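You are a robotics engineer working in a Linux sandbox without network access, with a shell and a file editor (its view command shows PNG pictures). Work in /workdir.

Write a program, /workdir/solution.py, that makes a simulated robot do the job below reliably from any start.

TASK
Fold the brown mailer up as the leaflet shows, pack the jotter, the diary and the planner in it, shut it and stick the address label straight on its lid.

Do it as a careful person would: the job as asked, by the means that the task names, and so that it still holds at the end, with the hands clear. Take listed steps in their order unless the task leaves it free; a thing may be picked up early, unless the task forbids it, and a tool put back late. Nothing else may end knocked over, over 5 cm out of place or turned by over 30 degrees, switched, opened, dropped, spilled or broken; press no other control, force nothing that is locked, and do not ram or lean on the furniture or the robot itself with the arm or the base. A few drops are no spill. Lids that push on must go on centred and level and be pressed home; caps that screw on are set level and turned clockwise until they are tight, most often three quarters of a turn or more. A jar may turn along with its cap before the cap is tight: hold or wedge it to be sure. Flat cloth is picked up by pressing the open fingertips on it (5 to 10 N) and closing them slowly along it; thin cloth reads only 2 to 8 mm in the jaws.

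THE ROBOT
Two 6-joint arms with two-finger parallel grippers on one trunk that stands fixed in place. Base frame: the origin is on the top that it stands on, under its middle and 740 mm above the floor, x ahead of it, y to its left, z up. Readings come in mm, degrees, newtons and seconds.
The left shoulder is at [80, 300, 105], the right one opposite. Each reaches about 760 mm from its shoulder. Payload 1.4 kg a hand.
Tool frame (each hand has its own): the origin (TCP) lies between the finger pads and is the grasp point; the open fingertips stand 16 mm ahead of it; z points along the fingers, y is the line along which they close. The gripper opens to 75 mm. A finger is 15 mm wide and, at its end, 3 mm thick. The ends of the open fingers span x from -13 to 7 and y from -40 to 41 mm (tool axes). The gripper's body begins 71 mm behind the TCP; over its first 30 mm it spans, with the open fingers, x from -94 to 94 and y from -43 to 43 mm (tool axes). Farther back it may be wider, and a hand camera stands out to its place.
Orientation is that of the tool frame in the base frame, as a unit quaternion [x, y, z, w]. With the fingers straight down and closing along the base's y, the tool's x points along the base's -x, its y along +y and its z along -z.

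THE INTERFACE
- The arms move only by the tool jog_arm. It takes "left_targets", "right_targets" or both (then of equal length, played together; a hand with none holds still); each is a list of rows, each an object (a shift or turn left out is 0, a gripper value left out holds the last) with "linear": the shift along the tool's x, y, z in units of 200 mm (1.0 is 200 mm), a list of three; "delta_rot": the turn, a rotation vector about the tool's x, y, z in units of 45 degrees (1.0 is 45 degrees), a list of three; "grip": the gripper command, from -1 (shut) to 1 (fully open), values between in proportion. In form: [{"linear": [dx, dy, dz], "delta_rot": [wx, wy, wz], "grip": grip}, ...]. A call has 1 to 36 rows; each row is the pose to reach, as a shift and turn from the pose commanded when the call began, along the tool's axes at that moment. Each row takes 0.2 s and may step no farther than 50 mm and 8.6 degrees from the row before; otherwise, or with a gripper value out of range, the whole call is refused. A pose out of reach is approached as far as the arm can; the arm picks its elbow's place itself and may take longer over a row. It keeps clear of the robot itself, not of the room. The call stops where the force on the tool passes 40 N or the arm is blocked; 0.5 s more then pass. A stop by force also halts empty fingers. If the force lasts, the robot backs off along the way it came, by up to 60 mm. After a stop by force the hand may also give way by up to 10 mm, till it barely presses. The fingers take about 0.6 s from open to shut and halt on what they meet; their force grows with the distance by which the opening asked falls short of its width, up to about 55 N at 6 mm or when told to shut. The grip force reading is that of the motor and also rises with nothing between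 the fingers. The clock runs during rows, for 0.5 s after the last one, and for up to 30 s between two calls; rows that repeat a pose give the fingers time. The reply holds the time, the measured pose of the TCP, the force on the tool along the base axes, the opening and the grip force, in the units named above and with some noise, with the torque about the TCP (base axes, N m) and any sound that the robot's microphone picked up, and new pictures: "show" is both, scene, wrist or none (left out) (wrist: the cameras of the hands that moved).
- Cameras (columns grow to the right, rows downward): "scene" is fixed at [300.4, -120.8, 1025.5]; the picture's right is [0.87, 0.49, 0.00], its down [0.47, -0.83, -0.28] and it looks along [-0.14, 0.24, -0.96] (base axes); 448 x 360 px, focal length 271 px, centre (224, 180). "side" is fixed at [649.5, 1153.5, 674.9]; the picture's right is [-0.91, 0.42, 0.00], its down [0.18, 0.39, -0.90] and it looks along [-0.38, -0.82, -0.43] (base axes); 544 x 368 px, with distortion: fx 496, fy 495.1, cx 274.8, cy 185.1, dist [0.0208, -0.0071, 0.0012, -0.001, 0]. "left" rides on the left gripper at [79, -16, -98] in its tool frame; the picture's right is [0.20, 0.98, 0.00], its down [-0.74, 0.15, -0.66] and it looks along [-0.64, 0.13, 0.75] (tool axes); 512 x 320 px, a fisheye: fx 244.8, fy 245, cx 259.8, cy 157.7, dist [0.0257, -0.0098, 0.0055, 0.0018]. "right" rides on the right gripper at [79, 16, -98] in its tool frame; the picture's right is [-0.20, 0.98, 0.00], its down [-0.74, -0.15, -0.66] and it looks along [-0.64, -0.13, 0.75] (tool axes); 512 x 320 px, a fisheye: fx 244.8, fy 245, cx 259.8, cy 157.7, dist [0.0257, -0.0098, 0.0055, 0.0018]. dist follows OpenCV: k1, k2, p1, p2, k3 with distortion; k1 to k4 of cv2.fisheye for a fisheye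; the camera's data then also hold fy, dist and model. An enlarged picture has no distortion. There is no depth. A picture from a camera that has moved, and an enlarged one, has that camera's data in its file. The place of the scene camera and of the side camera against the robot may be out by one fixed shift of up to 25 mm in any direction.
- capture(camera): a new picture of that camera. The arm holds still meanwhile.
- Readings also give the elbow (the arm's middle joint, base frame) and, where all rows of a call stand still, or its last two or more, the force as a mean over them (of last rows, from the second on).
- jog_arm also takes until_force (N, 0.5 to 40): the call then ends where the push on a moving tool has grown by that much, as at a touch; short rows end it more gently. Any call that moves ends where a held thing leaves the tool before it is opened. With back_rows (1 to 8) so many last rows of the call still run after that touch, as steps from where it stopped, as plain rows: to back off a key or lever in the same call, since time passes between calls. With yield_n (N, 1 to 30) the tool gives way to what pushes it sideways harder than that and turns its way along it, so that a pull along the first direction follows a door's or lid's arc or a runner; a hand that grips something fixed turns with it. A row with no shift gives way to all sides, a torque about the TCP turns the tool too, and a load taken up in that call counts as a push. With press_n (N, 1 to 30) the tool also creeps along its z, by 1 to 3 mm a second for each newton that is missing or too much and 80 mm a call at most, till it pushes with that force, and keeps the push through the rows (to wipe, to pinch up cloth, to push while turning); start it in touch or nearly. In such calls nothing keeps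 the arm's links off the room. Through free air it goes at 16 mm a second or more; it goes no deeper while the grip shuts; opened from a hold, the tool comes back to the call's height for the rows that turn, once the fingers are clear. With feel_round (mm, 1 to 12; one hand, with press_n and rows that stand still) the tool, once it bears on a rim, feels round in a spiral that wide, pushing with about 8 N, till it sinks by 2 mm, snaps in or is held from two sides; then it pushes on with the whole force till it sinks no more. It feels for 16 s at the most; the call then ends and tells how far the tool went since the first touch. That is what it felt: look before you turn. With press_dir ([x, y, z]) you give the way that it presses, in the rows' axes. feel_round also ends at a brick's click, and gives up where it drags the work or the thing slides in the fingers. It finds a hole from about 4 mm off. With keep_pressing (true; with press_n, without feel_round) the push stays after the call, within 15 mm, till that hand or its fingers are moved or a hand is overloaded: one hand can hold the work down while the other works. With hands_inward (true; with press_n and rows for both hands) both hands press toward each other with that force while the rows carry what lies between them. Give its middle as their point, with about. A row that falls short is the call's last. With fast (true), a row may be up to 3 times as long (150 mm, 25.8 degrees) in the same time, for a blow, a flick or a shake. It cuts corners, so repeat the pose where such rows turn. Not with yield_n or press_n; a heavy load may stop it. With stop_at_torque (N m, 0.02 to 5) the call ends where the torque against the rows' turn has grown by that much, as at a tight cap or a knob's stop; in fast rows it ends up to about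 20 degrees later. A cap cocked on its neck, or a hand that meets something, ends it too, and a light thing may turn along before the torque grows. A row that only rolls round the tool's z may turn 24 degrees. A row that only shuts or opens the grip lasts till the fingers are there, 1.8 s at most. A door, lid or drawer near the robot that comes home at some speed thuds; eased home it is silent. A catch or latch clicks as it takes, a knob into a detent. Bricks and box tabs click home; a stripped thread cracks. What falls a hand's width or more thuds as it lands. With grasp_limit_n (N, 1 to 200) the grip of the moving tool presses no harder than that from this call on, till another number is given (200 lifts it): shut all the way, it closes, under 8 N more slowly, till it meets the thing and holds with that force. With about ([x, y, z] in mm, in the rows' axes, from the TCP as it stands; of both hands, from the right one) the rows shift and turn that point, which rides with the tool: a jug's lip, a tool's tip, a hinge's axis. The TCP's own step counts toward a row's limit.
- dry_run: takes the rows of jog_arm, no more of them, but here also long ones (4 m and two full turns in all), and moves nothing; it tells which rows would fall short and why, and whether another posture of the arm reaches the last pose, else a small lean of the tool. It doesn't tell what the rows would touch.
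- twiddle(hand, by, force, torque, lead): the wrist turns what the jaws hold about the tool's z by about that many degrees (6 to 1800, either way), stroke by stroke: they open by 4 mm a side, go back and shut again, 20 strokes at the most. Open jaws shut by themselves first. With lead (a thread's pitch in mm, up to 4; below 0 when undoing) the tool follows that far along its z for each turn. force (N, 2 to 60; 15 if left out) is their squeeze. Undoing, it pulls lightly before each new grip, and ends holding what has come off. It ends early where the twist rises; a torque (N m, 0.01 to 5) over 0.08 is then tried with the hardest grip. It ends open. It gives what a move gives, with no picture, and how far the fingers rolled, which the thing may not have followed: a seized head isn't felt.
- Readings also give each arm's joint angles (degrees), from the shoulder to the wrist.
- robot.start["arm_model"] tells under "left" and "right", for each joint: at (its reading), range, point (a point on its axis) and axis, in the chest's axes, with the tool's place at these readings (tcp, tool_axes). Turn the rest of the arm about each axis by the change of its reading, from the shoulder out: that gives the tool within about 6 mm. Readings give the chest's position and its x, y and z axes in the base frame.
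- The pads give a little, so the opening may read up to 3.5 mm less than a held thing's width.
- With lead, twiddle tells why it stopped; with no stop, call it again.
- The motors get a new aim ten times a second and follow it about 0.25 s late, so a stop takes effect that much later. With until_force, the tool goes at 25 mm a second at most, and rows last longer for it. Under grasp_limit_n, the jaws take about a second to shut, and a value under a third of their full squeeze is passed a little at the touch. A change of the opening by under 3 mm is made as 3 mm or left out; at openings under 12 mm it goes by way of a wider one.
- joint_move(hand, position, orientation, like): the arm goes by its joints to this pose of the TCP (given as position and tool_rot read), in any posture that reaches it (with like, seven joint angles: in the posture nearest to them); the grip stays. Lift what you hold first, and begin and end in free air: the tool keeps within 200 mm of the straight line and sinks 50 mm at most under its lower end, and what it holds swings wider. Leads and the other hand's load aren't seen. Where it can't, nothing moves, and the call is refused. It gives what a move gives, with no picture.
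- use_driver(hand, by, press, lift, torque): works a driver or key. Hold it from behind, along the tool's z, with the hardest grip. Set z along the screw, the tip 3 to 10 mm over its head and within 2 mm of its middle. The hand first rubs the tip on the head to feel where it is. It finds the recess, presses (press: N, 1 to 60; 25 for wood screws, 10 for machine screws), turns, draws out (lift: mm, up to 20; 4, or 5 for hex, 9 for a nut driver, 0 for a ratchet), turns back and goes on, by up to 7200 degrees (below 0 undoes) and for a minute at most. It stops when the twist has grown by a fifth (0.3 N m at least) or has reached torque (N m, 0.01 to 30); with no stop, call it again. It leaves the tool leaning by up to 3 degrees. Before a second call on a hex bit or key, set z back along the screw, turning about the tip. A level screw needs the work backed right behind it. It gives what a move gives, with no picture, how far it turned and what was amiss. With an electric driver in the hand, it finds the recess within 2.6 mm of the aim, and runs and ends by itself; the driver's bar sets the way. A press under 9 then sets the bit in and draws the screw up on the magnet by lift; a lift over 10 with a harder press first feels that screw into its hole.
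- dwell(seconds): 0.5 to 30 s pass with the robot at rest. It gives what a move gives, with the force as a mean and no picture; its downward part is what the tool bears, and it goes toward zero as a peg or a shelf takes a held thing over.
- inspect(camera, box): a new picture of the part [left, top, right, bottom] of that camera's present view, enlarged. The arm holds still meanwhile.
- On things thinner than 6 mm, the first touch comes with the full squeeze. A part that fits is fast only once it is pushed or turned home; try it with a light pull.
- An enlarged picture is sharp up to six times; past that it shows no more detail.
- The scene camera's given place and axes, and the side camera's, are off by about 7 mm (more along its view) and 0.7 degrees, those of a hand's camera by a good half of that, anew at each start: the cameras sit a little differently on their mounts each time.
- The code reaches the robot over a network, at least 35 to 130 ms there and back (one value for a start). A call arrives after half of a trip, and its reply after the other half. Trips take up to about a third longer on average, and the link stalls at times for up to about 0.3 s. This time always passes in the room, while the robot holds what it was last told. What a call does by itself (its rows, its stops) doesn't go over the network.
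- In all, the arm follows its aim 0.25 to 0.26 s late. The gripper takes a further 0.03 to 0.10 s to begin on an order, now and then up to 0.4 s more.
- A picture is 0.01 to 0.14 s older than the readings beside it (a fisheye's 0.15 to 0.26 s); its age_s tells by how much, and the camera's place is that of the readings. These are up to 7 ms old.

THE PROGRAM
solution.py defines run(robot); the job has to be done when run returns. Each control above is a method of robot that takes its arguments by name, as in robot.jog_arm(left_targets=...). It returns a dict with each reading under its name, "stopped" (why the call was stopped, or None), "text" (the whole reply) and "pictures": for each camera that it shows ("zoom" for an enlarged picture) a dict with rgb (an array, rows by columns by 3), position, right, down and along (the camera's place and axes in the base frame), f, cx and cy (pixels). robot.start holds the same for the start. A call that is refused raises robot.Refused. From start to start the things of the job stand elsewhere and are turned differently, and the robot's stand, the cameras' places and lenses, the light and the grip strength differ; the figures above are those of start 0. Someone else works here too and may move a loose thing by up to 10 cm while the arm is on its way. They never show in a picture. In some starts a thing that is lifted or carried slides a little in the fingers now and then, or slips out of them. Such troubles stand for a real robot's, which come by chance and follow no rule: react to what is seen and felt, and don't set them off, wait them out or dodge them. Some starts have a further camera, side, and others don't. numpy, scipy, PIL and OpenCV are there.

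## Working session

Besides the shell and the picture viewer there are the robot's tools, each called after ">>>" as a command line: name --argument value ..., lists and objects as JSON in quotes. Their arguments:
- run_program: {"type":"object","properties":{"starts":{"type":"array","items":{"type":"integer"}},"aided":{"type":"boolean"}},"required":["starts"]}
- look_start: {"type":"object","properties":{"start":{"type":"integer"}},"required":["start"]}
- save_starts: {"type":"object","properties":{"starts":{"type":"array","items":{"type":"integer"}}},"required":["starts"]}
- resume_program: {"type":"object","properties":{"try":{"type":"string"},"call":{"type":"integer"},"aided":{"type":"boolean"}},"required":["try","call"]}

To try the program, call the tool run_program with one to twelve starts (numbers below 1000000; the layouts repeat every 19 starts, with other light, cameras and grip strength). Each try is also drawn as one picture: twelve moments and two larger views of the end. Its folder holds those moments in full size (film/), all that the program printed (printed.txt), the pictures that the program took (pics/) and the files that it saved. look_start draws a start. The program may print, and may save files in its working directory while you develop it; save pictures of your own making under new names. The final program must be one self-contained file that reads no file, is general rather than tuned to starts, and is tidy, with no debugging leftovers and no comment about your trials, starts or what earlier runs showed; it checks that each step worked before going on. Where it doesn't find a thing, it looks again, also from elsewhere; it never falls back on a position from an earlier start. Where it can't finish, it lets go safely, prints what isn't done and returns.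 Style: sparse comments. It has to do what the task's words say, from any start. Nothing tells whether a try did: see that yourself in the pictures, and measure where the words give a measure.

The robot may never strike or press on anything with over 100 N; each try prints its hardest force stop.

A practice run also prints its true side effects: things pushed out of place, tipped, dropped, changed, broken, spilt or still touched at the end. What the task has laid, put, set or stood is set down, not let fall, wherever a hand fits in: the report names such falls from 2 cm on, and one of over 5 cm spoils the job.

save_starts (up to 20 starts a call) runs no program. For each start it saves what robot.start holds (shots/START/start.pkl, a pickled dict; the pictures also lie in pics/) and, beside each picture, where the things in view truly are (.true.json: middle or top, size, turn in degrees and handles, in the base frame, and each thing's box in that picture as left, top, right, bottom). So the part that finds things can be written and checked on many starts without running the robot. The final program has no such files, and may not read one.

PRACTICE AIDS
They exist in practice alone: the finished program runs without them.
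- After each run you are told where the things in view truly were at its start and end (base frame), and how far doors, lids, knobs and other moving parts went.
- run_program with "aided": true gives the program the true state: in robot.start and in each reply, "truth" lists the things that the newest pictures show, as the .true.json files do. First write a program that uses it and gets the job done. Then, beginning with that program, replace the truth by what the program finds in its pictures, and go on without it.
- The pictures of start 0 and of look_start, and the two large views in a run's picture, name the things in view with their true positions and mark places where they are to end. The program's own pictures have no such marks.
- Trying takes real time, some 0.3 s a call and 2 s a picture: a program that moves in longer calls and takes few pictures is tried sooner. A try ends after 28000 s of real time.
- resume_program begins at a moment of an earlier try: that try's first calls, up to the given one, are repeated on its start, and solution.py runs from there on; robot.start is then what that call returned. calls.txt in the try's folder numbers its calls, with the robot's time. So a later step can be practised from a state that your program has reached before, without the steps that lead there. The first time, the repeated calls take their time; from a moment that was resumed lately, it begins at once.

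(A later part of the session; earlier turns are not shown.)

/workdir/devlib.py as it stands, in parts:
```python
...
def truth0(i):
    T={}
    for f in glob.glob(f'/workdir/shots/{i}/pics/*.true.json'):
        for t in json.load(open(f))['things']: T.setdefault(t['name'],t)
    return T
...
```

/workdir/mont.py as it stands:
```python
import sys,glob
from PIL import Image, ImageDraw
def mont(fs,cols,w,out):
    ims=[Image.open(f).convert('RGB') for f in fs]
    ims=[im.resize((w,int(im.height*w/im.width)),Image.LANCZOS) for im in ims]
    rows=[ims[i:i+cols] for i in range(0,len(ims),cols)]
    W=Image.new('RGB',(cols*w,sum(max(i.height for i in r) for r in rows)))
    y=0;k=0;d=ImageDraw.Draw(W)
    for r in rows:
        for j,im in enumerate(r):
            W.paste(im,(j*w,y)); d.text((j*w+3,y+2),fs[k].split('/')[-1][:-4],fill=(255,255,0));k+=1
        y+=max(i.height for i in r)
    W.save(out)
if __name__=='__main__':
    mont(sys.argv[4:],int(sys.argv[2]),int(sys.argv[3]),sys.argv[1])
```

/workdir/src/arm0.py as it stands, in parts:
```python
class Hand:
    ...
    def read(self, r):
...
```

View /workdir/v/a.png

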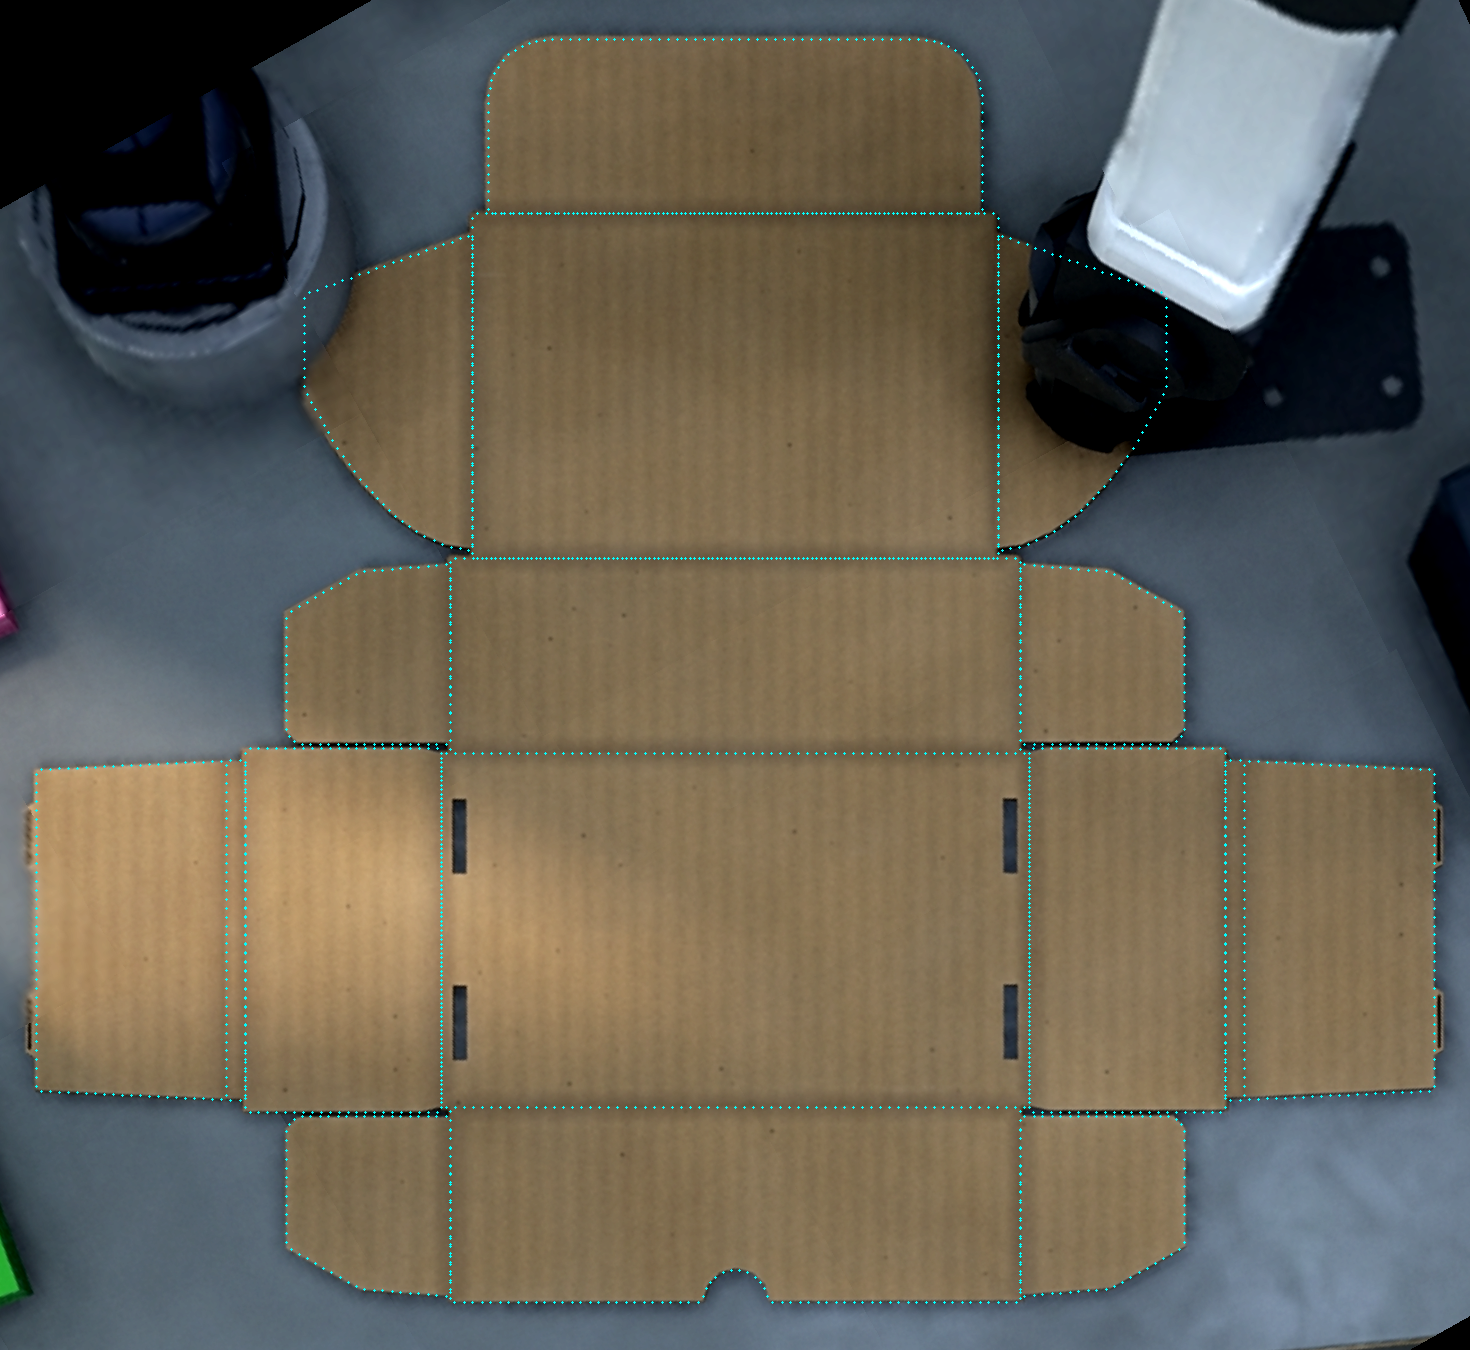

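```bash
cd /workdir && ls && ls src exp runs && cat src/base.py
```

```text
__pycache__
devlib.py
exp
last.sh
mk0.sh
mont.py
pics
runs
shots
solution.py
src
start0
t_grip.py
t_ik.py
t_kin.py
t_rect.py
v
exp:
e1.py
e2.py
e3.py
e4.py

runs:
002_start0
003_start1
004_start1
005_start1
006_start1
007_start1
008_start1
009_start9
010_start9
011_start9

src:
arm0.py
base.py
camera.py
dev.py
mailer.py
model.py
import math
import numpy as np
import cv2
from scipy.spatial.transform import Rotation as Rot
from scipy.optimize import least_squares

EX, EY, EZ = np.eye(3)
JOINTS = [0, 1, 3, 4, 5, 6]


def vec(*a):
    return np.array(a, float)


def unit(v):
    v = np.asarray(v, float)
    return v / np.linalg.norm(v)


def rot(axis, deg):
    x, y, z = axis
    c, s = math.cos(math.radians(deg)), math.sin(math.radians(deg))
    k = 1 - c
    return np.array([[c + x * x * k, x * y * k - z * s, x * z * k + y * s],
                     [x * y * k + z * s, c + y * y * k, y * z * k - x * s],
                     [x * z * k - y * s, y * z * k + x * s, c + z * z * k]])


def rotvec(R):
    return np.degrees(Rot.from_matrix(R).as_rotvec())


def from_rotvec(w):
    a = float(np.linalg.norm(w))
    return rot(np.asarray(w) / a, a) if a > 1e-9 else np.eye(3)


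def pose(p=(0, 0, 0), R=None):
    T = np.eye(4)
    T[:3, 3] = p
    if R is not None:
        T[:3, :3] = R
    return T


def inv(T):
    return pose(-T[:3, :3].T @ T[:3, 3], T[:3, :3].T)


def apply(T, P):
    return np.asarray(P, float) @ T[:3, :3].T + T[:3, 3]


def hinge(point, axis, deg):
    R = rot(axis, deg)
    return pose(point - R @ point, R)


def blend(A, B, t):
    w = rotvec(A[:3, :3].T @ B[:3, :3])
    return pose(A[:3, 3] + t * (B[:3, 3] - A[:3, 3]), A[:3, :3] @ from_rotvec(t * w))


def gap(A, B):
    return np.linalg.norm(A[:3, 3] - B[:3, 3]), np.linalg.norm(rotvec(A[:3, :3].T @ B[:3, :3]))


def wrap(a, period=360.0):
    return (a + period / 2) % period - period / 2


def aim(z, x=None, y=None):
    """Tool axes with the fingers along z, and x or y as near as may be to the one given."""
    z = unit(z)
    if x is not None:
        y = unit(np.cross(z, x))
    x = unit(np.cross(y, z))
    return np.column_stack([x, np.cross(z, x), z])


class Kinematics:
    def __init__(self, model, chest):
        self.q0 = np.array(model['at'])[JOINTS]
        self.lo, self.hi = np.array(model['range'])[JOINTS].T
        self.point = np.array(model['point'])[JOINTS] + chest
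        self.axis = np.array([unit(model['axis'][j]) for j in JOINTS])
        axes = np.array(model['tool_axes']).T
        self.tool = pose(np.array(model['tcp']) + chest, Rot.from_matrix(axes).as_matrix())

    def chain(self, q):
        T, links = np.eye(4), []
        for j in range(6):
            T = T @ hinge(self.point[j], self.axis[j], q[j] - self.q0[j])
            links.append(T)
        return links

    def forward(self, q):
        return self.chain(q)[-1] @ self.tool

    def jacobian(self, q):
        """The tool's pose and its change per radian of each joint (mm, radians)."""
        links = self.chain(q)
        T = links[-1] @ self.tool
        axes = np.array([L[:3, :3] @ a for L, a in zip(links, self.axis)])
        points = np.array([apply(L, p) for L, p in zip(links, self.point)])
        return T, np.vstack([np.cross(axes, T[:3, 3] - points).T, axes.T])

    def inverse(self, goal, q):
        """Joint angles near q for a pose, and by how much they miss it."""
        q = np.array(q, float)
        scale = vec(1, 1, 1, 200, 200, 200)
        for _ in range(40):
            T, J = self.jacobian(q)
            e = np.r_[goal[:3, 3] - T[:3, 3], np.radians(rotvec(goal[:3, :3] @ T[:3, :3].T))] * scale
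            if np.linalg.norm(e) < 0.02:
                break
            J = J * scale[:, None]
            step = np.degrees(np.linalg.solve(J.T @ J + 20 * np.eye(6), J.T @ e))
            q = q + step * min(1, 25 / np.abs(step).max())
        return q, float(np.linalg.norm(e))

    def margin(self, q):
        return float(min((q - self.lo).min(), (self.hi - q).min()))
```

```bash
cd /workdir && cat src/arm0.py src/dev.py src/mailer.py src/camera.py devlib.py mk0.sh last.sh t_ik.py
```

```text
class Hand:
    def __init__(self, rig, side):
        self.rig, self.side = rig, side
        s = rig.robot.start
        model = s.get('arm_model') or ARM_MODEL
        self.kin = Kinematics(model[side], vec(0, 0, 105))
        self.read(s)
        self.cmd = self.T.copy()

    def read(self, r):
        s = self.side
        if s + '_position' not in r:
            return
        self.q = np.array(r[s + '_joint angles'])[JOINTS]
        self.T = pose(r[s + '_position'], Rot.from_quat(r[s + '_tool_rot']).as_matrix())
        self.force = np.array(r.get(s + '_mean force', r[s + '_contact_force']))
        self.opening = r[s + '_opening']

    def rows(self, path, grip=None):
        out = []
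        for T in path:
            D = inv(self.cmd) @ T
            row = {'linear': (D[:3, 3] / 200).tolist(), 'delta_rot': (rotvec(D[:3, :3]) / 45).tolist()}
            if grip is not None:
                row['grip'] = grip
            out.append(row)
        return out

    def go(self, *goals, step=30, turn=8, grip=None, hold=0, **kw):
        path, at = [], self.cmd
        for G in goals:
            d, a = gap(at, G)
            n = max(1, math.ceil(d / step), math.ceil(a / turn))
            path += [blend(at, G, (i + 1) / n) for i in range(n)]
            at = G
        path += [at] * hold
        for i in range(0, len(path), 36):
            part = path[i:i + 36]
            r = self.rig.call('jog_arm', **{self.side + '_targets': self.rows(part, grip)}, **kw)
            if r['stopped'] or any('out of reach' in k for k in r):
                self.cmd = self.T.copy()
                break
            self.cmd = part[-1]
        return r

    def swing(self, G):
        r = self.rig.call('joint_move', hand=self.side, position=G[:3, 3].tolist(), orientation=Rot.from_matrix(G[:3, :3]).as_quat().tolist())
        self.cmd = G.copy()
        return r

    def grip(self, mm, **kw):
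        return self.go(self.cmd, grip=mm / 37.5 - 1, **kw)


class Rig:
    def __init__(self, robot):
        self.robot = robot
        self.L, self.R = Hand(self, 'left'), Hand(self, 'right')

    def call(self, name, **kw):
        r = getattr(self.robot, name)(**kw)
        self.L.read(r)
        self.R.read(r)
        if name in ('jog_arm', 'joint_move'):
            extra = {k[:20]: str(v)[:60] for k, v in r.items() if not k.startswith(('left_', 'right_', 'chest', 'text', 'truth', 'pictures', 'clock', 'left joints', 'right joints')) and v}
            for h in (self.L, self.R):
                if h.side + '_targets' in kw or kw.get('hand') == h.side:
                    self.robot.say(name[:5], h.side[0], r['clock'], h.T[:3, 3], 'F', h.force, 'q', np.round(h.q), 'o', h.opening, extra or '')
        return r

    def zoom(self, cam, P, half):
        c = self.cams[cam]
        p = np.asarray(P) - c['position']
        d = p @ c['along']
        u, v, k = c['cx'] + c['f'] * (p @ c['right']) / d, c['cy'] + c['f'] * (p @ c['down']) / d, c['f'] * half / d
        H, W = c['rgb'].shape[:2]
        box = [max(0, int(u - k)), max(0, int(v - k * H / W)), min(W, int(u + k)), min(H, int(v + k * H / W))]
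        r = self.call('inspect', camera=cam, box=box)
        self.robot.say('zoom', cam, short_truth(r))
        return r


def run(robot):
    rec = Recorder(robot)
    try:
        rig = Rig(rec)
        rig.cams = dict(robot.start.get('pictures') or {})
        for c in ('scene', 'side'):
            if c not in rig.cams:
                rig.cams[c] = rec.capture(camera=c)['pictures'][c]
        main(rig, rig.L, rig.R, rec.say)
    except Exception:
        import traceback
        rec.say(traceback.format_exc()[-600:])
        print('EXC')
    finally:
        rec.close()


def down(x, y, z, az=0, lean=0, leanaz=None):
    la = az if leanaz is None else leanaz
    R = rot(rot(EZ, la) @ EY, -lean) @ rot(EZ, az) @ np.diag([-1., 1, -1])
    return pose((x, y, z), R)


def shift(T, d):
    return pose(T[:3, 3] + d, T[:3, :3])


def tip(p, R, at=(-3, 0, 8)):
    return pose(np.asarray(p) - R @ np.asarray(at, float), R)


def handzoom(rig, H, F, half=40):
    p = np.array(F, float) - (79, -16 if H.side == 'left' else 16, -98)
    s = 1 if H.side == 'left' else -1
    r, d, a = unit((.2 * s, .98, 0)), unit((-.74, .15 * s, -.66)), unit((-.64, .13 * s, .75))
    x, y = p @ r, p @ d
    th = math.atan2(math.hypot(x, y), p @ a)
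    k = 245 * th / math.hypot(x, y)
    u, v = 260 + k * x, 158 + k * y
    res = rig.call('inspect', camera=H.side, box=[int(max(0, u - half)), int(max(0, v - half)), int(min(512, u + half)), int(min(320, v + half))])
    rig.robot.say('handzoom', short_truth(res))
    return res


def true_mailer(rig):
    r = rig.zoom('scene', (200, 120, 0), 330)
    t = [t for t in r['truth'] if t['name'] == 'brown mailer'][0]
    return pose((t['centre'][0], t['centre'][1], 0), rot(EZ, t['yaw'] - 90))


def toward(az, lean, roll=0):
    """Fingers leaning `lean` from straight down, pointing to azimuth az; roll 0: camera underneath."""
    return rot(EZ, az) @ rot(EY, -lean) @ np.diag([-1., 1, -1]) @ rot(EZ, roll)
import pickle, io, os, time


class Recorder:
    def __init__(self, robot):
        self.r = robot
        self.start = robot.start
        self.Refused = robot.Refused
        self.log = [('start', {}, self.slim(robot.start))]
        self.last = robot.start
        self.n = 0
        self.out = open('log.txt', 'w')

    def slim(self, r):
        r = dict(r)
        if r.get('pictures'):
            r['pictures'] = {c: {k: v for k, v in p.items() if k != 'rgb'} for c, p in r['pictures'].items()}
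        return r

    def __getattr__(self, name):
        def call(**kw):
            self.n += 1
            r = getattr(self.r, name)(**kw)
            self.log.append((name, kw, self.slim(r)))
            self.last = r
            return r
        return call

    def say(self, *a):
        print(f'[{self.n}]', *[np.round(x, 1).tolist() if isinstance(x, np.ndarray) else round(x, 1) if isinstance(x, float) else x for x in a], file=self.out, flush=True)

    def close(self):
        pickle.dump(self.log, open('log.pkl', 'wb'))
        self.out.close()


def short_truth(r):
    out = []
    for t in r.get('truth', []):
        n = t['name']
        if n == 'brown mailer':
            out.insert(0, f"M{[int(v) for v in t['centre']]} yaw{t['yaw']:.0f} tilt{t['tilt']}")
        elif n.startswith('brown mailer') and 'now' in t:
            if abs(t['now']) > 0.6:
                out.append(''.join(w[0] for w in n.split()[2:]).upper() + f"={t['now']:.0f}")
    return ' '.join(out)
CARD = 3.0


def mirrored(half):
    return half + [(x, -y) for x, y in half[::-1]]


def mailer_panels():
    """Each panel: its parent, its crease (a point, and the axis that folds it in) and its outline on the flat blank."""
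    notch = [(124 - 11 * math.cos(a), 11 * math.sin(a)) for a in np.radians([15, 45, 70, 90])]
    round_end = [(-277 - 20 * math.sin(a), 62.5 + 20 * math.cos(a)) for a in np.radians([90, 68, 45, 22, 0])]
    wing = [(-126.5, 87.5), (-128, 96), (-132, 105), (-139, 114.5), (-149, 124), (-162, 133.5), (-180, 143.5),
            (-212, 143.5), (-232, 87.5)]
    ear = [(62, 95), (122, 95), (119.5, 125), (105.5, 149.5), (65.5, 149.5), (62, 146)]
    panels = {
        'base': (None, None, None, mirrored([(-59, 98), (59, 98)])),
        'front': ('base', (59, 0), -EY, mirrored(notch + [(124, 95), (59, 95)])),
        'back': ('base', (-59, 0), EY, mirrored([(-124, 95), (-59, 95)])),
        'lid': ('back', (-124, 0), EY, mirrored([(-239, 87.5), (-124, 87.5)])),
        'tuck': ('lid', (-239, 0), EY, mirrored(round_end + [(-239, 82.5)])),
    }
    for s, tag in ((1, '+'), (-1, '-')):
        for name, parent, y, outline in (
                ('front ear', 'front', 95, ear),
                ('back ear', 'back', 95, [(-x, y) for x, y in ear]),
                ('wing', 'lid', 87.5, wing),
                ('outer', 'base', 98, [(-60.5, 98), (60.5, 98), (60.5, 163.3), (-60.5, 163.3)]),
                ('top', 'outer' + tag, 163.3, [(-56.5, 163.3), (56.5, 163.3), (56.5, 169.8), (-56.5, 169.8)]),
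                ('inner', 'top' + tag, 169.8, [(-56.5, 169.8), (56.5, 169.8), (53.5, 233), (-53.5, 233)])):
            panels[name + tag] = (parent, (0, s * y), s * EX, [(u, s * v) for u, v in outline])
    return panels


PANELS = mailer_panels()


def panel_poses(M, folds):
    """Where each panel's flat coordinates lie, for the mailer's pose M and the creases' angles."""
    out = {}
    for name, (parent, point, axis, _) in PANELS.items():
        out[name] = M if parent is None else out[parent] @ hinge(vec(*point, CARD / 2), axis, folds.get(name, 0.0))
    return out


def inside(outline, P):
    """Which of the points lie within the outline."""
    hit = np.zeros(P.shape[:-1], bool)
    for (x0, y0), (x1, y1) in zip(outline, outline[1:] + outline[:1]):
        if y0 != y1:
            hit ^= ((y0 > P[..., 1]) != (y1 > P[..., 1])) & (P[..., 0] < x0 + (P[..., 1] - y0) * (x1 - x0) / (y1 - y0))
    return hit


def rim(name, spacing):
    """Points along a panel's outline, with outward normals."""
    outline = np.array(PANELS[name][3], float)
    after = np.roll(outline, -1, 0)
    turn = np.sign(np.sum(outline[:, 0] * after[:, 1] - outline[:, 1] * after[:, 0]))
    points, normals = [], []
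    for a, b in zip(outline, after):
        length = np.linalg.norm(b - a)
        n = max(1, round(length / spacing))
        for t in (np.arange(n) + 0.5) / n:
            points.append([*(a + t * (b - a)), 0])
            normals.append(turn * vec(b[1] - a[1], a[0] - b[0], 0) / length)
    return np.array(points), np.array(normals)


def blank_edges(spacing=6):
    points, normals = map(np.vstack, zip(*(rim(name, spacing) for name in PANELS)))
    free = np.ones(len(points), bool)
    for _, _, _, outline in PANELS.values():
        for reach in (1, 5):
            free &= ~inside(outline, points + reach * normals)
    return points[free] + CARD * EZ, normals[free]
class View:
    """A picture with its camera. T takes camera axes (right, down, along) to the base frame."""

    def __init__(self, pic):
        self.rgb = np.asarray(pic['rgb'])
        axes = np.column_stack([pic['right'], pic['down'], pic['along']])
        self.T = pose(pic['position'], Rot.from_matrix(axes).as_matrix())
        self.f = vec(pic['f'], pic.get('fy', pic['f']))
        self.c = vec(pic['cx'], pic['cy']) - 0.5
        self.model, self.dist = pic.get('model'), pic.get('dist')

    def project(self, P, T=None):
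        p = apply(inv(self.T if T is None else T), P)
        x, y, z = p[..., 0], p[..., 1], p[..., 2]
        if self.model == 'fisheye':
            r = np.hypot(x, y) + 1e-9
            a = np.minimum(np.arctan2(r, z), 1.6)
            k = a * (1 + sum(d * a ** (2 * i + 2) for i, d in enumerate(self.dist))) / r
            u, v = k * x, k * y
        else:
            z = np.maximum(z, 1e-3)
            u, v = x / z, y / z
            if self.model:
                k1, k2, p1, p2, k3 = self.dist
                r2 = np.minimum(u * u + v * v, 1.5)
                k = 1 + r2 * (k1 + r2 * (k2 + r2 * k3))
                u, v = (u * k + 2 * p1 * u * v + p2 * (r2 + 2 * u * u), v * k + p1 * (r2 + 2 * v * v) + 2 * p2 * u * v)
        return np.stack([u, v], -1) * self.f + self.c

    def shows(self, uv, border=2):
        h, w = self.rgb.shape[:2]
        return (uv[..., 0] > border) & (uv[..., 0] < w - 1 - border) & (uv[..., 1] > border) & (uv[..., 1] < h - 1 - border)

    def sample(self, image, uv):
        uv = np.clip(uv, -1e4, 1e4).astype(np.float32)
        return cv2.remap(image, uv[..., 0], uv[..., 1], cv2.INTER_LINEAR)
import json,pickle,glob,sys,os
from PIL import Image
for _f in ('base','model','mailer','camera'): exec(open(f'/workdir/src/{_f}.py').read())
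def load(f):
    f=f[:-4] if f.endswith('.png') else f
    c=json.load(open(f+'.json')); c['rgb']=np.array(Image.open(f+'.png').convert('RGB')); return View(c)
def save(im,f='v/a.png'): Image.fromarray(im).save(f)
def tile(ims,cols):
    h=max(i.shape[0] for i in ims); w=max(i.shape[1] for i in ims)
    out=np.zeros((h*((len(ims)+cols-1)//cols),w*cols,3),'u1')
    for k,i in enumerate(ims): out[k//cols*h:k//cols*h+i.shape[0],k%cols*w:k%cols*w+i.shape[1]]=i if i.ndim==3 else i[...,None]
    return out
def truth0(i):
    T={}
    for f in glob.glob(f'/workdir/shots/{i}/pics/*.true.json'):
        for t in json.load(open(f))['things']: T.setdefault(t['name'],t)
    return T
def true_M(i):
    T=truth0(i); c=np.array(T['brown mailer']['centre'][:2]); return pose((*c,0),rot(EZ,T['brown mailer']['yaw']-90))
#!/bin/bash
cd /workdir; cat src/base.py src/model.py src/dev.py src/arm0.py $1 > solution.py; python3 -m py_compile solution.py
#!/bin/bash
# last.sh [cols] [width] [skip] : log and montage of the newest run
cd /workdir; d=$(ls -d runs/* | sort -V | tail -1); echo $d; cut -c1-260 $d/log.txt | tail -n ${N:-60}
python3 mont.py v/a.png ${1:-4} ${2:-448} $(ls $d/pics/*.png | grep -v '/000_' | tail -n ${3:-12})
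import pickle,sys
exec(open('src/base.py').read()); exec(open('src/model.py').read()); exec(open('src/arm0.py').read())
K={h[0]:Kinematics(ARM_MODEL[h],vec(0,0,105)) for h in ('left','right')}
def ik(h,T):
    k=K[h]; best=None
    az=math.degrees(math.atan2(T[1,3]-k.point[0][1],T[0,3]-60))*(-1 if h=='l' else 1)
    for r in (0,-90,90):
        q,e=k.inverse(T,[az,25,85,50,90,r]); q[5]=wrap(q[5])
        s=k.margin(q)-100*(e>1)
        if best is None or s>best[0]: best=(s,q)
    return round(best[0]),np.round(best[1]).astype(int).tolist()
```

View /workdir/start0/pics/000_scene.png

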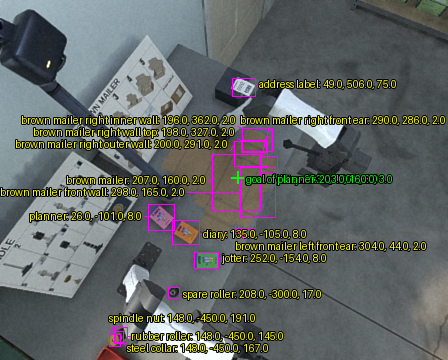

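View /workdir/start0/pics/000_side.png

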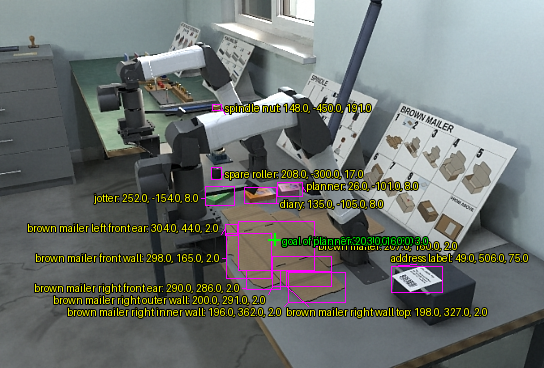

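```bash
cd /workdir && cat exp/e4.py; cat exp/e3.py; N=40 ./last.sh 4 400 8; cat src/model.py; ls runs/011_start9 runs/011_start9/film; cat runs/011_start9/calls.txt | head -30
```

```text
def main(rig, L, R, say):
    M = pose((257, 202, 0), rot(EZ, 4))
    m = lambda x, y, z: apply(M, (x, y, z))
    F = (-2, 0, 16)
    R.grip(60)
    R.swing(tip(m(0, -60, 30), toward(80, 35), F))
    R.go(shift(R.cmd, (0, 0, -40)), step=5, until_force=5)
    R.go(shift(R.cmd, (0, 0, -10)), hold=2)
    F = (2, 0, 16)
    L.grip(0)
    Rl = toward(-118, 50, 150)
    L.swing(tip(m(140, 0, 5), Rl, F))
    L.go(tip(m(135, 0, -28), Rl, F), tip(m(104, 0, -28), Rl, F), step=8)
    def shot():
        say(apply(inv(M), apply(L.T, F)))
        rig.zoom('scene', m(80, 0, 35), 150)
    shot()
    def arc(a, r=42):
        c, s = math.cos(math.radians(a)), math.sin(math.radians(a))
        return tip(m(59 + r * c + 1.5 * s, 10, 1.5 + r * s - 1.5 * c), Rl, F)
    L.go(tip(m(104, 0, -5), Rl, F), step=5, hold=1)
    shot()
    a0 = -10
    for a in (20, 40, 60, 80, 100, 120):
        L.go(*[arc(b) for b in range(a0, a + 1, 5)], step=5, hold=1)
        shot()
        a0 = max(-10, a - 60)
        L.go(*[arc(b) for b in range(a, a0 - 1, -10)], step=10, hold=1)
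        shot()
    rig.call('dwell', seconds=20)
    shot()
def main(rig, L, R, say):
    M = pose((240, 153, 0), rot(EZ, -6))
    m = lambda x, y, z: apply(M, (x, y, z))
    Rr = down(0, 0, 0, 67, 25)[:3, :3]
    R.grip(50)
    R.swing(tip(m(0, -30, 30), Rr, (-3, 0, 16)))
    R.go(shift(R.cmd, (0, 0, -40)), step=5, until_force=5)
    R.go(shift(R.cmd, (0, 0, -5)), hold=2)
    Rl = M[:3, :3] @ rot(EX, -42) @ np.diag([-1., 1, -1])
    F = (-2, 39, 16)
    L.swing(tip(m(0, 245, 25), Rl, F))
    L.go(shift(L.cmd, (0, 0, -40)), step=5, until_force=3)
    p = apply(inv(M), apply(L.T, F))
    say('touch', p)
    z0 = p[2]
    def shot():
        say(apply(inv(M), apply(L.T, F)))
        handzoom(rig, L, F, 45)
    shot()
    for y, z in [(230, -1), (222, -1), (218, 2), (218, 5), (218, 8), (218, 12), (214, 8), (205, 6), (190, 6)]:
        L.go(tip(m(0, y, z0 + z), Rl, F), step=3, hold=1)
        shot()
runs/011_start9
[9] [109.8, 2.3, -12.9]
[10] zoom scene M[246, 204, 2] yaw99 tilt0 FW=2 RFE=1
[11] jog_a l 14.3 [367.8, 232.2, 17.3] F [4.3, 0.9, -2.8] q [-12.0, 42.0, 96.0, 77.0, 54.0, 67.0] o 0.0 
[11] [106.9, 10.5, 8.0]
[12] zoom scene M[244, 206, 2] yaw100 tilt0 FW=6 RFE=1
[13] jog_a l 15.9 [366.1, 232.0, 8.5] F [10.2, 3.2, 17.7] q [-12.0, 44.0, 96.0, 76.0, 54.0, 68.0] o 0.0 
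[13] [105.0, 10.4, -0.6]
[14] zoom scene M[244, 206, 2] yaw100 tilt0 FW=1 RFE=1
[15] jog_a l 18.9 [364.3, 234.6, 26.2] F [4.4, 3.2, -3.6] q [-12.0, 39.0, 97.0, 77.0, 55.0, 68.0] o 0.0 
[15] [103.8, 13.3, 16.6]
[16] zoom scene M[242, 207, 2] yaw101 tilt0 FW=13 RFE=1
[17] jog_a l 20.9 [360.8, 232.3, 17.9] F [14.6, 8.8, 28.0] q [-12.0, 43.0, 96.0, 80.0, 54.0, 68.0] o 0.0 
[17] [99.4, 11.0, 9.1]
[18] zoom scene M[242, 207, 2] yaw101 tilt0 RFE=1
[19] jog_a l 24.8 [343.5, 229.4, 45.9] F [2.5, 0.7, -0.9] q [-12.0, 36.0, 100.0, 81.0, 54.0, 67.0] o 0.0 
[19] [82.0, 9.4, 37.0]
[20] zoom scene M[242, 207, 2] yaw101 tilt0 RFE=1
[21] jog_a l 27.0 [359.6, 231.2, 20.2] F [6.4, 4.0, 16.0] q [-12.0, 43.0, 96.0, 80.0, 54.0, 68.0] o 0.0 
[21] [98.0, 10.0, 11.4]
[22] zoom scene M[242, 207, 2] yaw101 tilt0 RFE=1
[23] jog_a l 31.2 [330.1, 228.2, 52.2] F [2.3, 0.4, -1.9] q [-13.0, 33.0, 104.0, 81.0, 54.0, 67.0] o 0.0 
[23] [68.6, 9.1, 43.3]
[24] zoom scene M[242, 207, 2] yaw101 tilt0 RFE=1
[25] jog_a l 33.5 [360.4, 230.8, 24.6] F [-1.5, -0.3, -1.8] q [-12.0, 42.0, 96.0, 80.0, 54.0, 67.0] o 0.0 
[25] [98.9, 9.7, 15.6]
[26] zoom scene M[242, 207, 2] yaw101 tilt0 RFE=1
[27] jog_a l 37.7 [314.9, 227.9, 52.3] F [2.1, 0.1, -0.9] q [-13.0, 31.0, 108.0, 80.0, 55.0, 66.0] o 0.0 
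[27] [53.3, 9.9, 43.4]
[28] zoom scene M[242, 207, 2] yaw101 tilt0 RFE=1
[29] jog_a l 39.9 [353.4, 231.1, 36.6] F [1.9, 0.7, -0.7] q [-12.0, 39.0, 98.0, 81.0, 54.0, 67.0] o 0.0 
[29] [92.0, 10.5, 27.6]
[30] zoom scene M[242, 208, 2] yaw101 tilt0 RFE=1
[31] jog_a l 44.1 [301.8, 226.7, 47.8] F [0.4, 1.1, -0.8] q [-14.0, 29.0, 112.0, 77.0, 55.0, 66.0] o 0.0 
[31] [40.2, 9.6, 38.9]
[32] zoom scene M[243, 208, 2] yaw101 tilt0 RFE=1
[33] jog_a l 46.4 [342.4, 229.6, 45.6] F [-1.7, -0.1, 1.0] q [-12.0, 36.0, 100.0, 81.0, 54.0, 67.0] o 0.0 
[33] [80.9, 9.7, 36.6]
[34] zoom scene M[243, 208, 2] yaw101 tilt0 RFE=1
[35] [81.0, 9.6, 36.5]
[36] zoom scene M[243, 208, 2] yaw101 tilt0 RFE=1
ARM_MODEL = {'left': {'at': [0.22, 24.85, 0.0, 72.63, 82.19, 90.16, 0.41], 'range': [[-148.0, 173.0], [-88.0, 118.0], [0.0, 0.0], [2.0, 175.0], [-88.0, 88.0], [2.0, 178.0], [-118.0, 118.0]], 'point': [[60.0, 300.0, -40.9], [80.0, 299.9, 0.0], [80.0, 299.9, 0.0], [191.0, 299.5, 239.6], [441.7, 298.5, 267.1], [481.6, 298.4, 193.4], [442.3, 298.6, 157.9]], 'axis': [[0.0, 0.0, -1.0], [0.0038, 1.0, 0.0], [0.0, 0.0, 0.0], [0.0038, 1.0, 0.0], [0.0038, 1.0, 0.0], [1.0, -0.0038, 0.0056], [-0.0056, -0.0029, 1.0]], 'slides': [False, False, False, False, False, False, False], 'tcp': [399.0, 298.9, 26.6], 'tool_axes': [[-1.0, -0.0033, -0.0056], [-0.0033, 1.0, 0.0028], [0.0056, 0.0029, -1.0]]}, 'right': {'at': [0.2, 24.93, 0.0, 72.7, 82.17, 89.88, 0.6], 'range': [[-148.0, 173.0], [-88.0, 118.0], [0.0, 0.0], [2.0, 175.0], [-88.0, 88.0], [2.0, 178.0], [-118.0, 118.0]], 'point': [[60.0, -300.0, -40.9], [80.0, -299.9, 0.0], [80.0, -299.9, 0.0], [191.3, -299.5, 239.4], [442.1, -298.7, 266.4], [481.8, -298.5, 192.5], [442.4, -298.6, 157.1]], 'axis': [[0.0, 0.0, 1.0], [-0.0035, 1.0, 0.0], [0.0, 0.0, 0.0], [-0.0035, 1.0,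 0.0], [-0.0035, 1.0, 0.0], [-1.0, -0.0035, -0.0034], [0.0034, 0.0022, -1.0]], 'slides': [False, False, False, False, False, False, False], 'tcp': [398.9, -298.0, 25.9], 'tool_axes': [[-1.0, 0.0071, -0.0034], [0.007, 1.0, 0.0022], [0.0034, 0.0022, -1.0]]}}
runs/011_start9:
calls.txt
film
film.png
log.pkl
log.txt
pics
printed.txt
solution.py

runs/011_start9/film:
00_0s.png
01_5s.png
02_12s.png
03_12s.png
04_19s.png
05_25s.png
06_31s.png
07_38s.png
08_44s.png
09_44s.png
10_67s.png
11_67s.png
1 1.0 s jog_arm
2 2.4 s joint_move
3 4.0 s jog_arm
4 5.1 s jog_arm
5 6.3 s jog_arm
6 7.5 s joint_move
7 9.8 s jog_arm
8 9.9 s inspect
9 11.7 s jog_arm
10 11.7 s inspect
11 14.3 s jog_arm
12 14.3 s inspect
13 15.9 s jog_arm
14 16.0 s inspect
15 18.9 s jog_arm
16 19.0 s inspect
17 20.9 s jog_arm
18 21.0 s inspect
19 24.8 s jog_arm
20 24.8 s inspect
21 27.0 s jog_arm
22 27.1 s inspect
23 31.2 s jog_arm
24 31.3 s inspect
25 33.5 s jog_arm
26 33.5 s inspect
27 37.7 s jog_arm
28 37.7 s inspect
29 39.9 s jog_arm
30 40.0 s inspect
```

```bash
cd /workdir && python3 - <<E
exec(open('devlib.py').read())
for i in range(19):
    T=truth0(i)
    m=T['brown mailer']
    s=f"{i:2d} M{m['centre'][:2]} {m['yaw']-90:.0f} "
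    for n in ('jotter','diary','planner','address label','spare roller'):
        t=T.get(n)
        s+=f"| {n[:3]} {[int(v) for v in t['centre'][:2]]} {t['yaw']:.0f}" if t else '| -'
    print(s)
print(json.dumps(truth0(0)['brown mailer'])); print(json.dumps(truth0(0)['brown mailer front wall']));print(json.dumps(truth0(0)['address label'])); print(list(truth0(0)))
E
```

```text
 0 M[207.0, 160.0] 3 | jot [252, -154] 119| dia [135, -105] 88| pla [26, -101] 79| add [49, 506] 91| spa [208, -300] 90
 1 M[240.0, 153.0] -6 | jot [303, -129] 105| dia [193, -196] 93| pla [83, -112] 106| add [217, 475] 107| spa [258, -350] 90
 2 M[249.0, 128.0] 28 | jot [296, -147] 74| dia [179, -147] 99| pla [71, -163] 81| add [236, 465] 100| spa [258, -350] 90
 3 M[256.0, 107.0] 1 | jot [296, -214] 100| dia [177, -162] 73| pla [56, -124] 72| add [224, 481] 107| spa [258, -350] 90
 4 M[182.0, 125.0] 10 | jot [239, -173] 91| dia [135, -195] 86| pla [5, -100] 99| add [235, 454] 83| spa [208, -350] 90
 5 M[212.0, 170.0] -5 | jot [317, -94] 109| dia [195, -138] 87| pla [74, -103] 85| add [176, 510] 111| spa [258, -300] 90
 6 M[216.0, 123.0] 29 | jot [300, -150] 106| dia [176, -170] 88| pla [64, -151] 82| add [332, 460] 85| spa [258, -350] 90
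 7 M[288.0, 221.0] -1 | jot [296, -102] 99| dia [126, 10] 69| pla [162, -106] 127| add [135, 531] 84| spa [258, -300] 90
 8 M[193.0, 184.0] 8 | jot [260, -97] 101| dia [144, -147] 116| pla [15, -160] 57| add [156, 511] 91| spa [208, -300] 90
 9 M[257.0, 202.0] 4 | jot [284, -107] 90| dia [173, -138] 80| pla [7, -160] 92| add [253, 509] 85| spa [208, -300] 90
10 M[219.0, 213.0] 3 | jot [268, -135] 68| dia [149, -94] 77| pla [39, -91] 91| add [281, 514] 90| spa [208, -300] 90
11 M[262.0, 120.0] -1 | jot [304, -189] 109| dia [186, -187] 75| pla [99, -70] 92| add [305, 462] 79| spa [258, -350] 90
12 M[265.0, 202.0] 8 | jot [298, -125] 80| dia [114, -23] 87| pla [146, -182] 92| add [141, 469] 60| spa [258, -300] 90
13 M[225.0, 146.0] -27 | jot [309, -163] 114| dia [193, -162] 112| pla [48, -132] 107| add [215, 479] 105| spa [258, -350] 90
14 M[283.0, 122.0] -2 | jot [299, -169] 81| dia [191, -157] 87| pla [39, -104] 64| add [192, 459] 118| spa [258, -350] 90
15 M[234.0, 311.0] -19 | jot [272, -33] 70| dia [130, -33] 72| pla [22, 116] 82| add [121, 635] 101| spa [208, -200] 90
16 M[215.0, 157.0] -2 | jot [292, -185] 91| dia [171, -195] 84| pla [55, -119] 73| add [317, 451] 78| spa [258, -350] 90
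17 M[219.0, 159.0] 5 | jot [280, -141] 99| dia [164, -113] 58| pla [12, -161] 81| add [240, 514] 90| spa [208, -300] 90
18 M[234.0, 171.0] -4 | jot [255, -159] 106| dia [142, -140] 112| pla [30, -107] 93| add [65, 536] 104| spa [208, -300] 90
{"name": "brown mailer", "centre": [207.0, 160.0, 2.0], "size": [196.0, 118.0, 3.0], "yaw": 93.0, "tilt": 0, "foot_top_z": [0.0, 3.0], "box": [238, 221, 314, 270]}
{"name": "brown mailer front wall", "centre": [298.0, 165.0, 2.0], "moves": "turns", "axis": [0.05, -1.0, 0.0], "pivot": [266.0, 163.0, 2.0], "now": 0.0, "shut_open": [90.0, 0.0], "box": [226, 233, 271, 278]}
{"name": "address label", "centre": [49.0, 506.0, 75.0], "size": [58.0, 80.0, 0.0], "yaw": 91.0, "tilt": 0, "foot_top_z": [75.0, 76.0], "box": [391, 266, 442, 292]}
['brown mailer', 'jotter', 'brown mailer inside', 'diary', 'planner', 'address label', 'brown mailer right front ear', 'brown mailer front wall', 'spare roller', 'brown mailer right outer wall', 'brown mailer right wall top', 'brown mailer right inner wall', 'rubber roller', 'steel collar', 'brown mailer left front ear', 'spindle nut']
```

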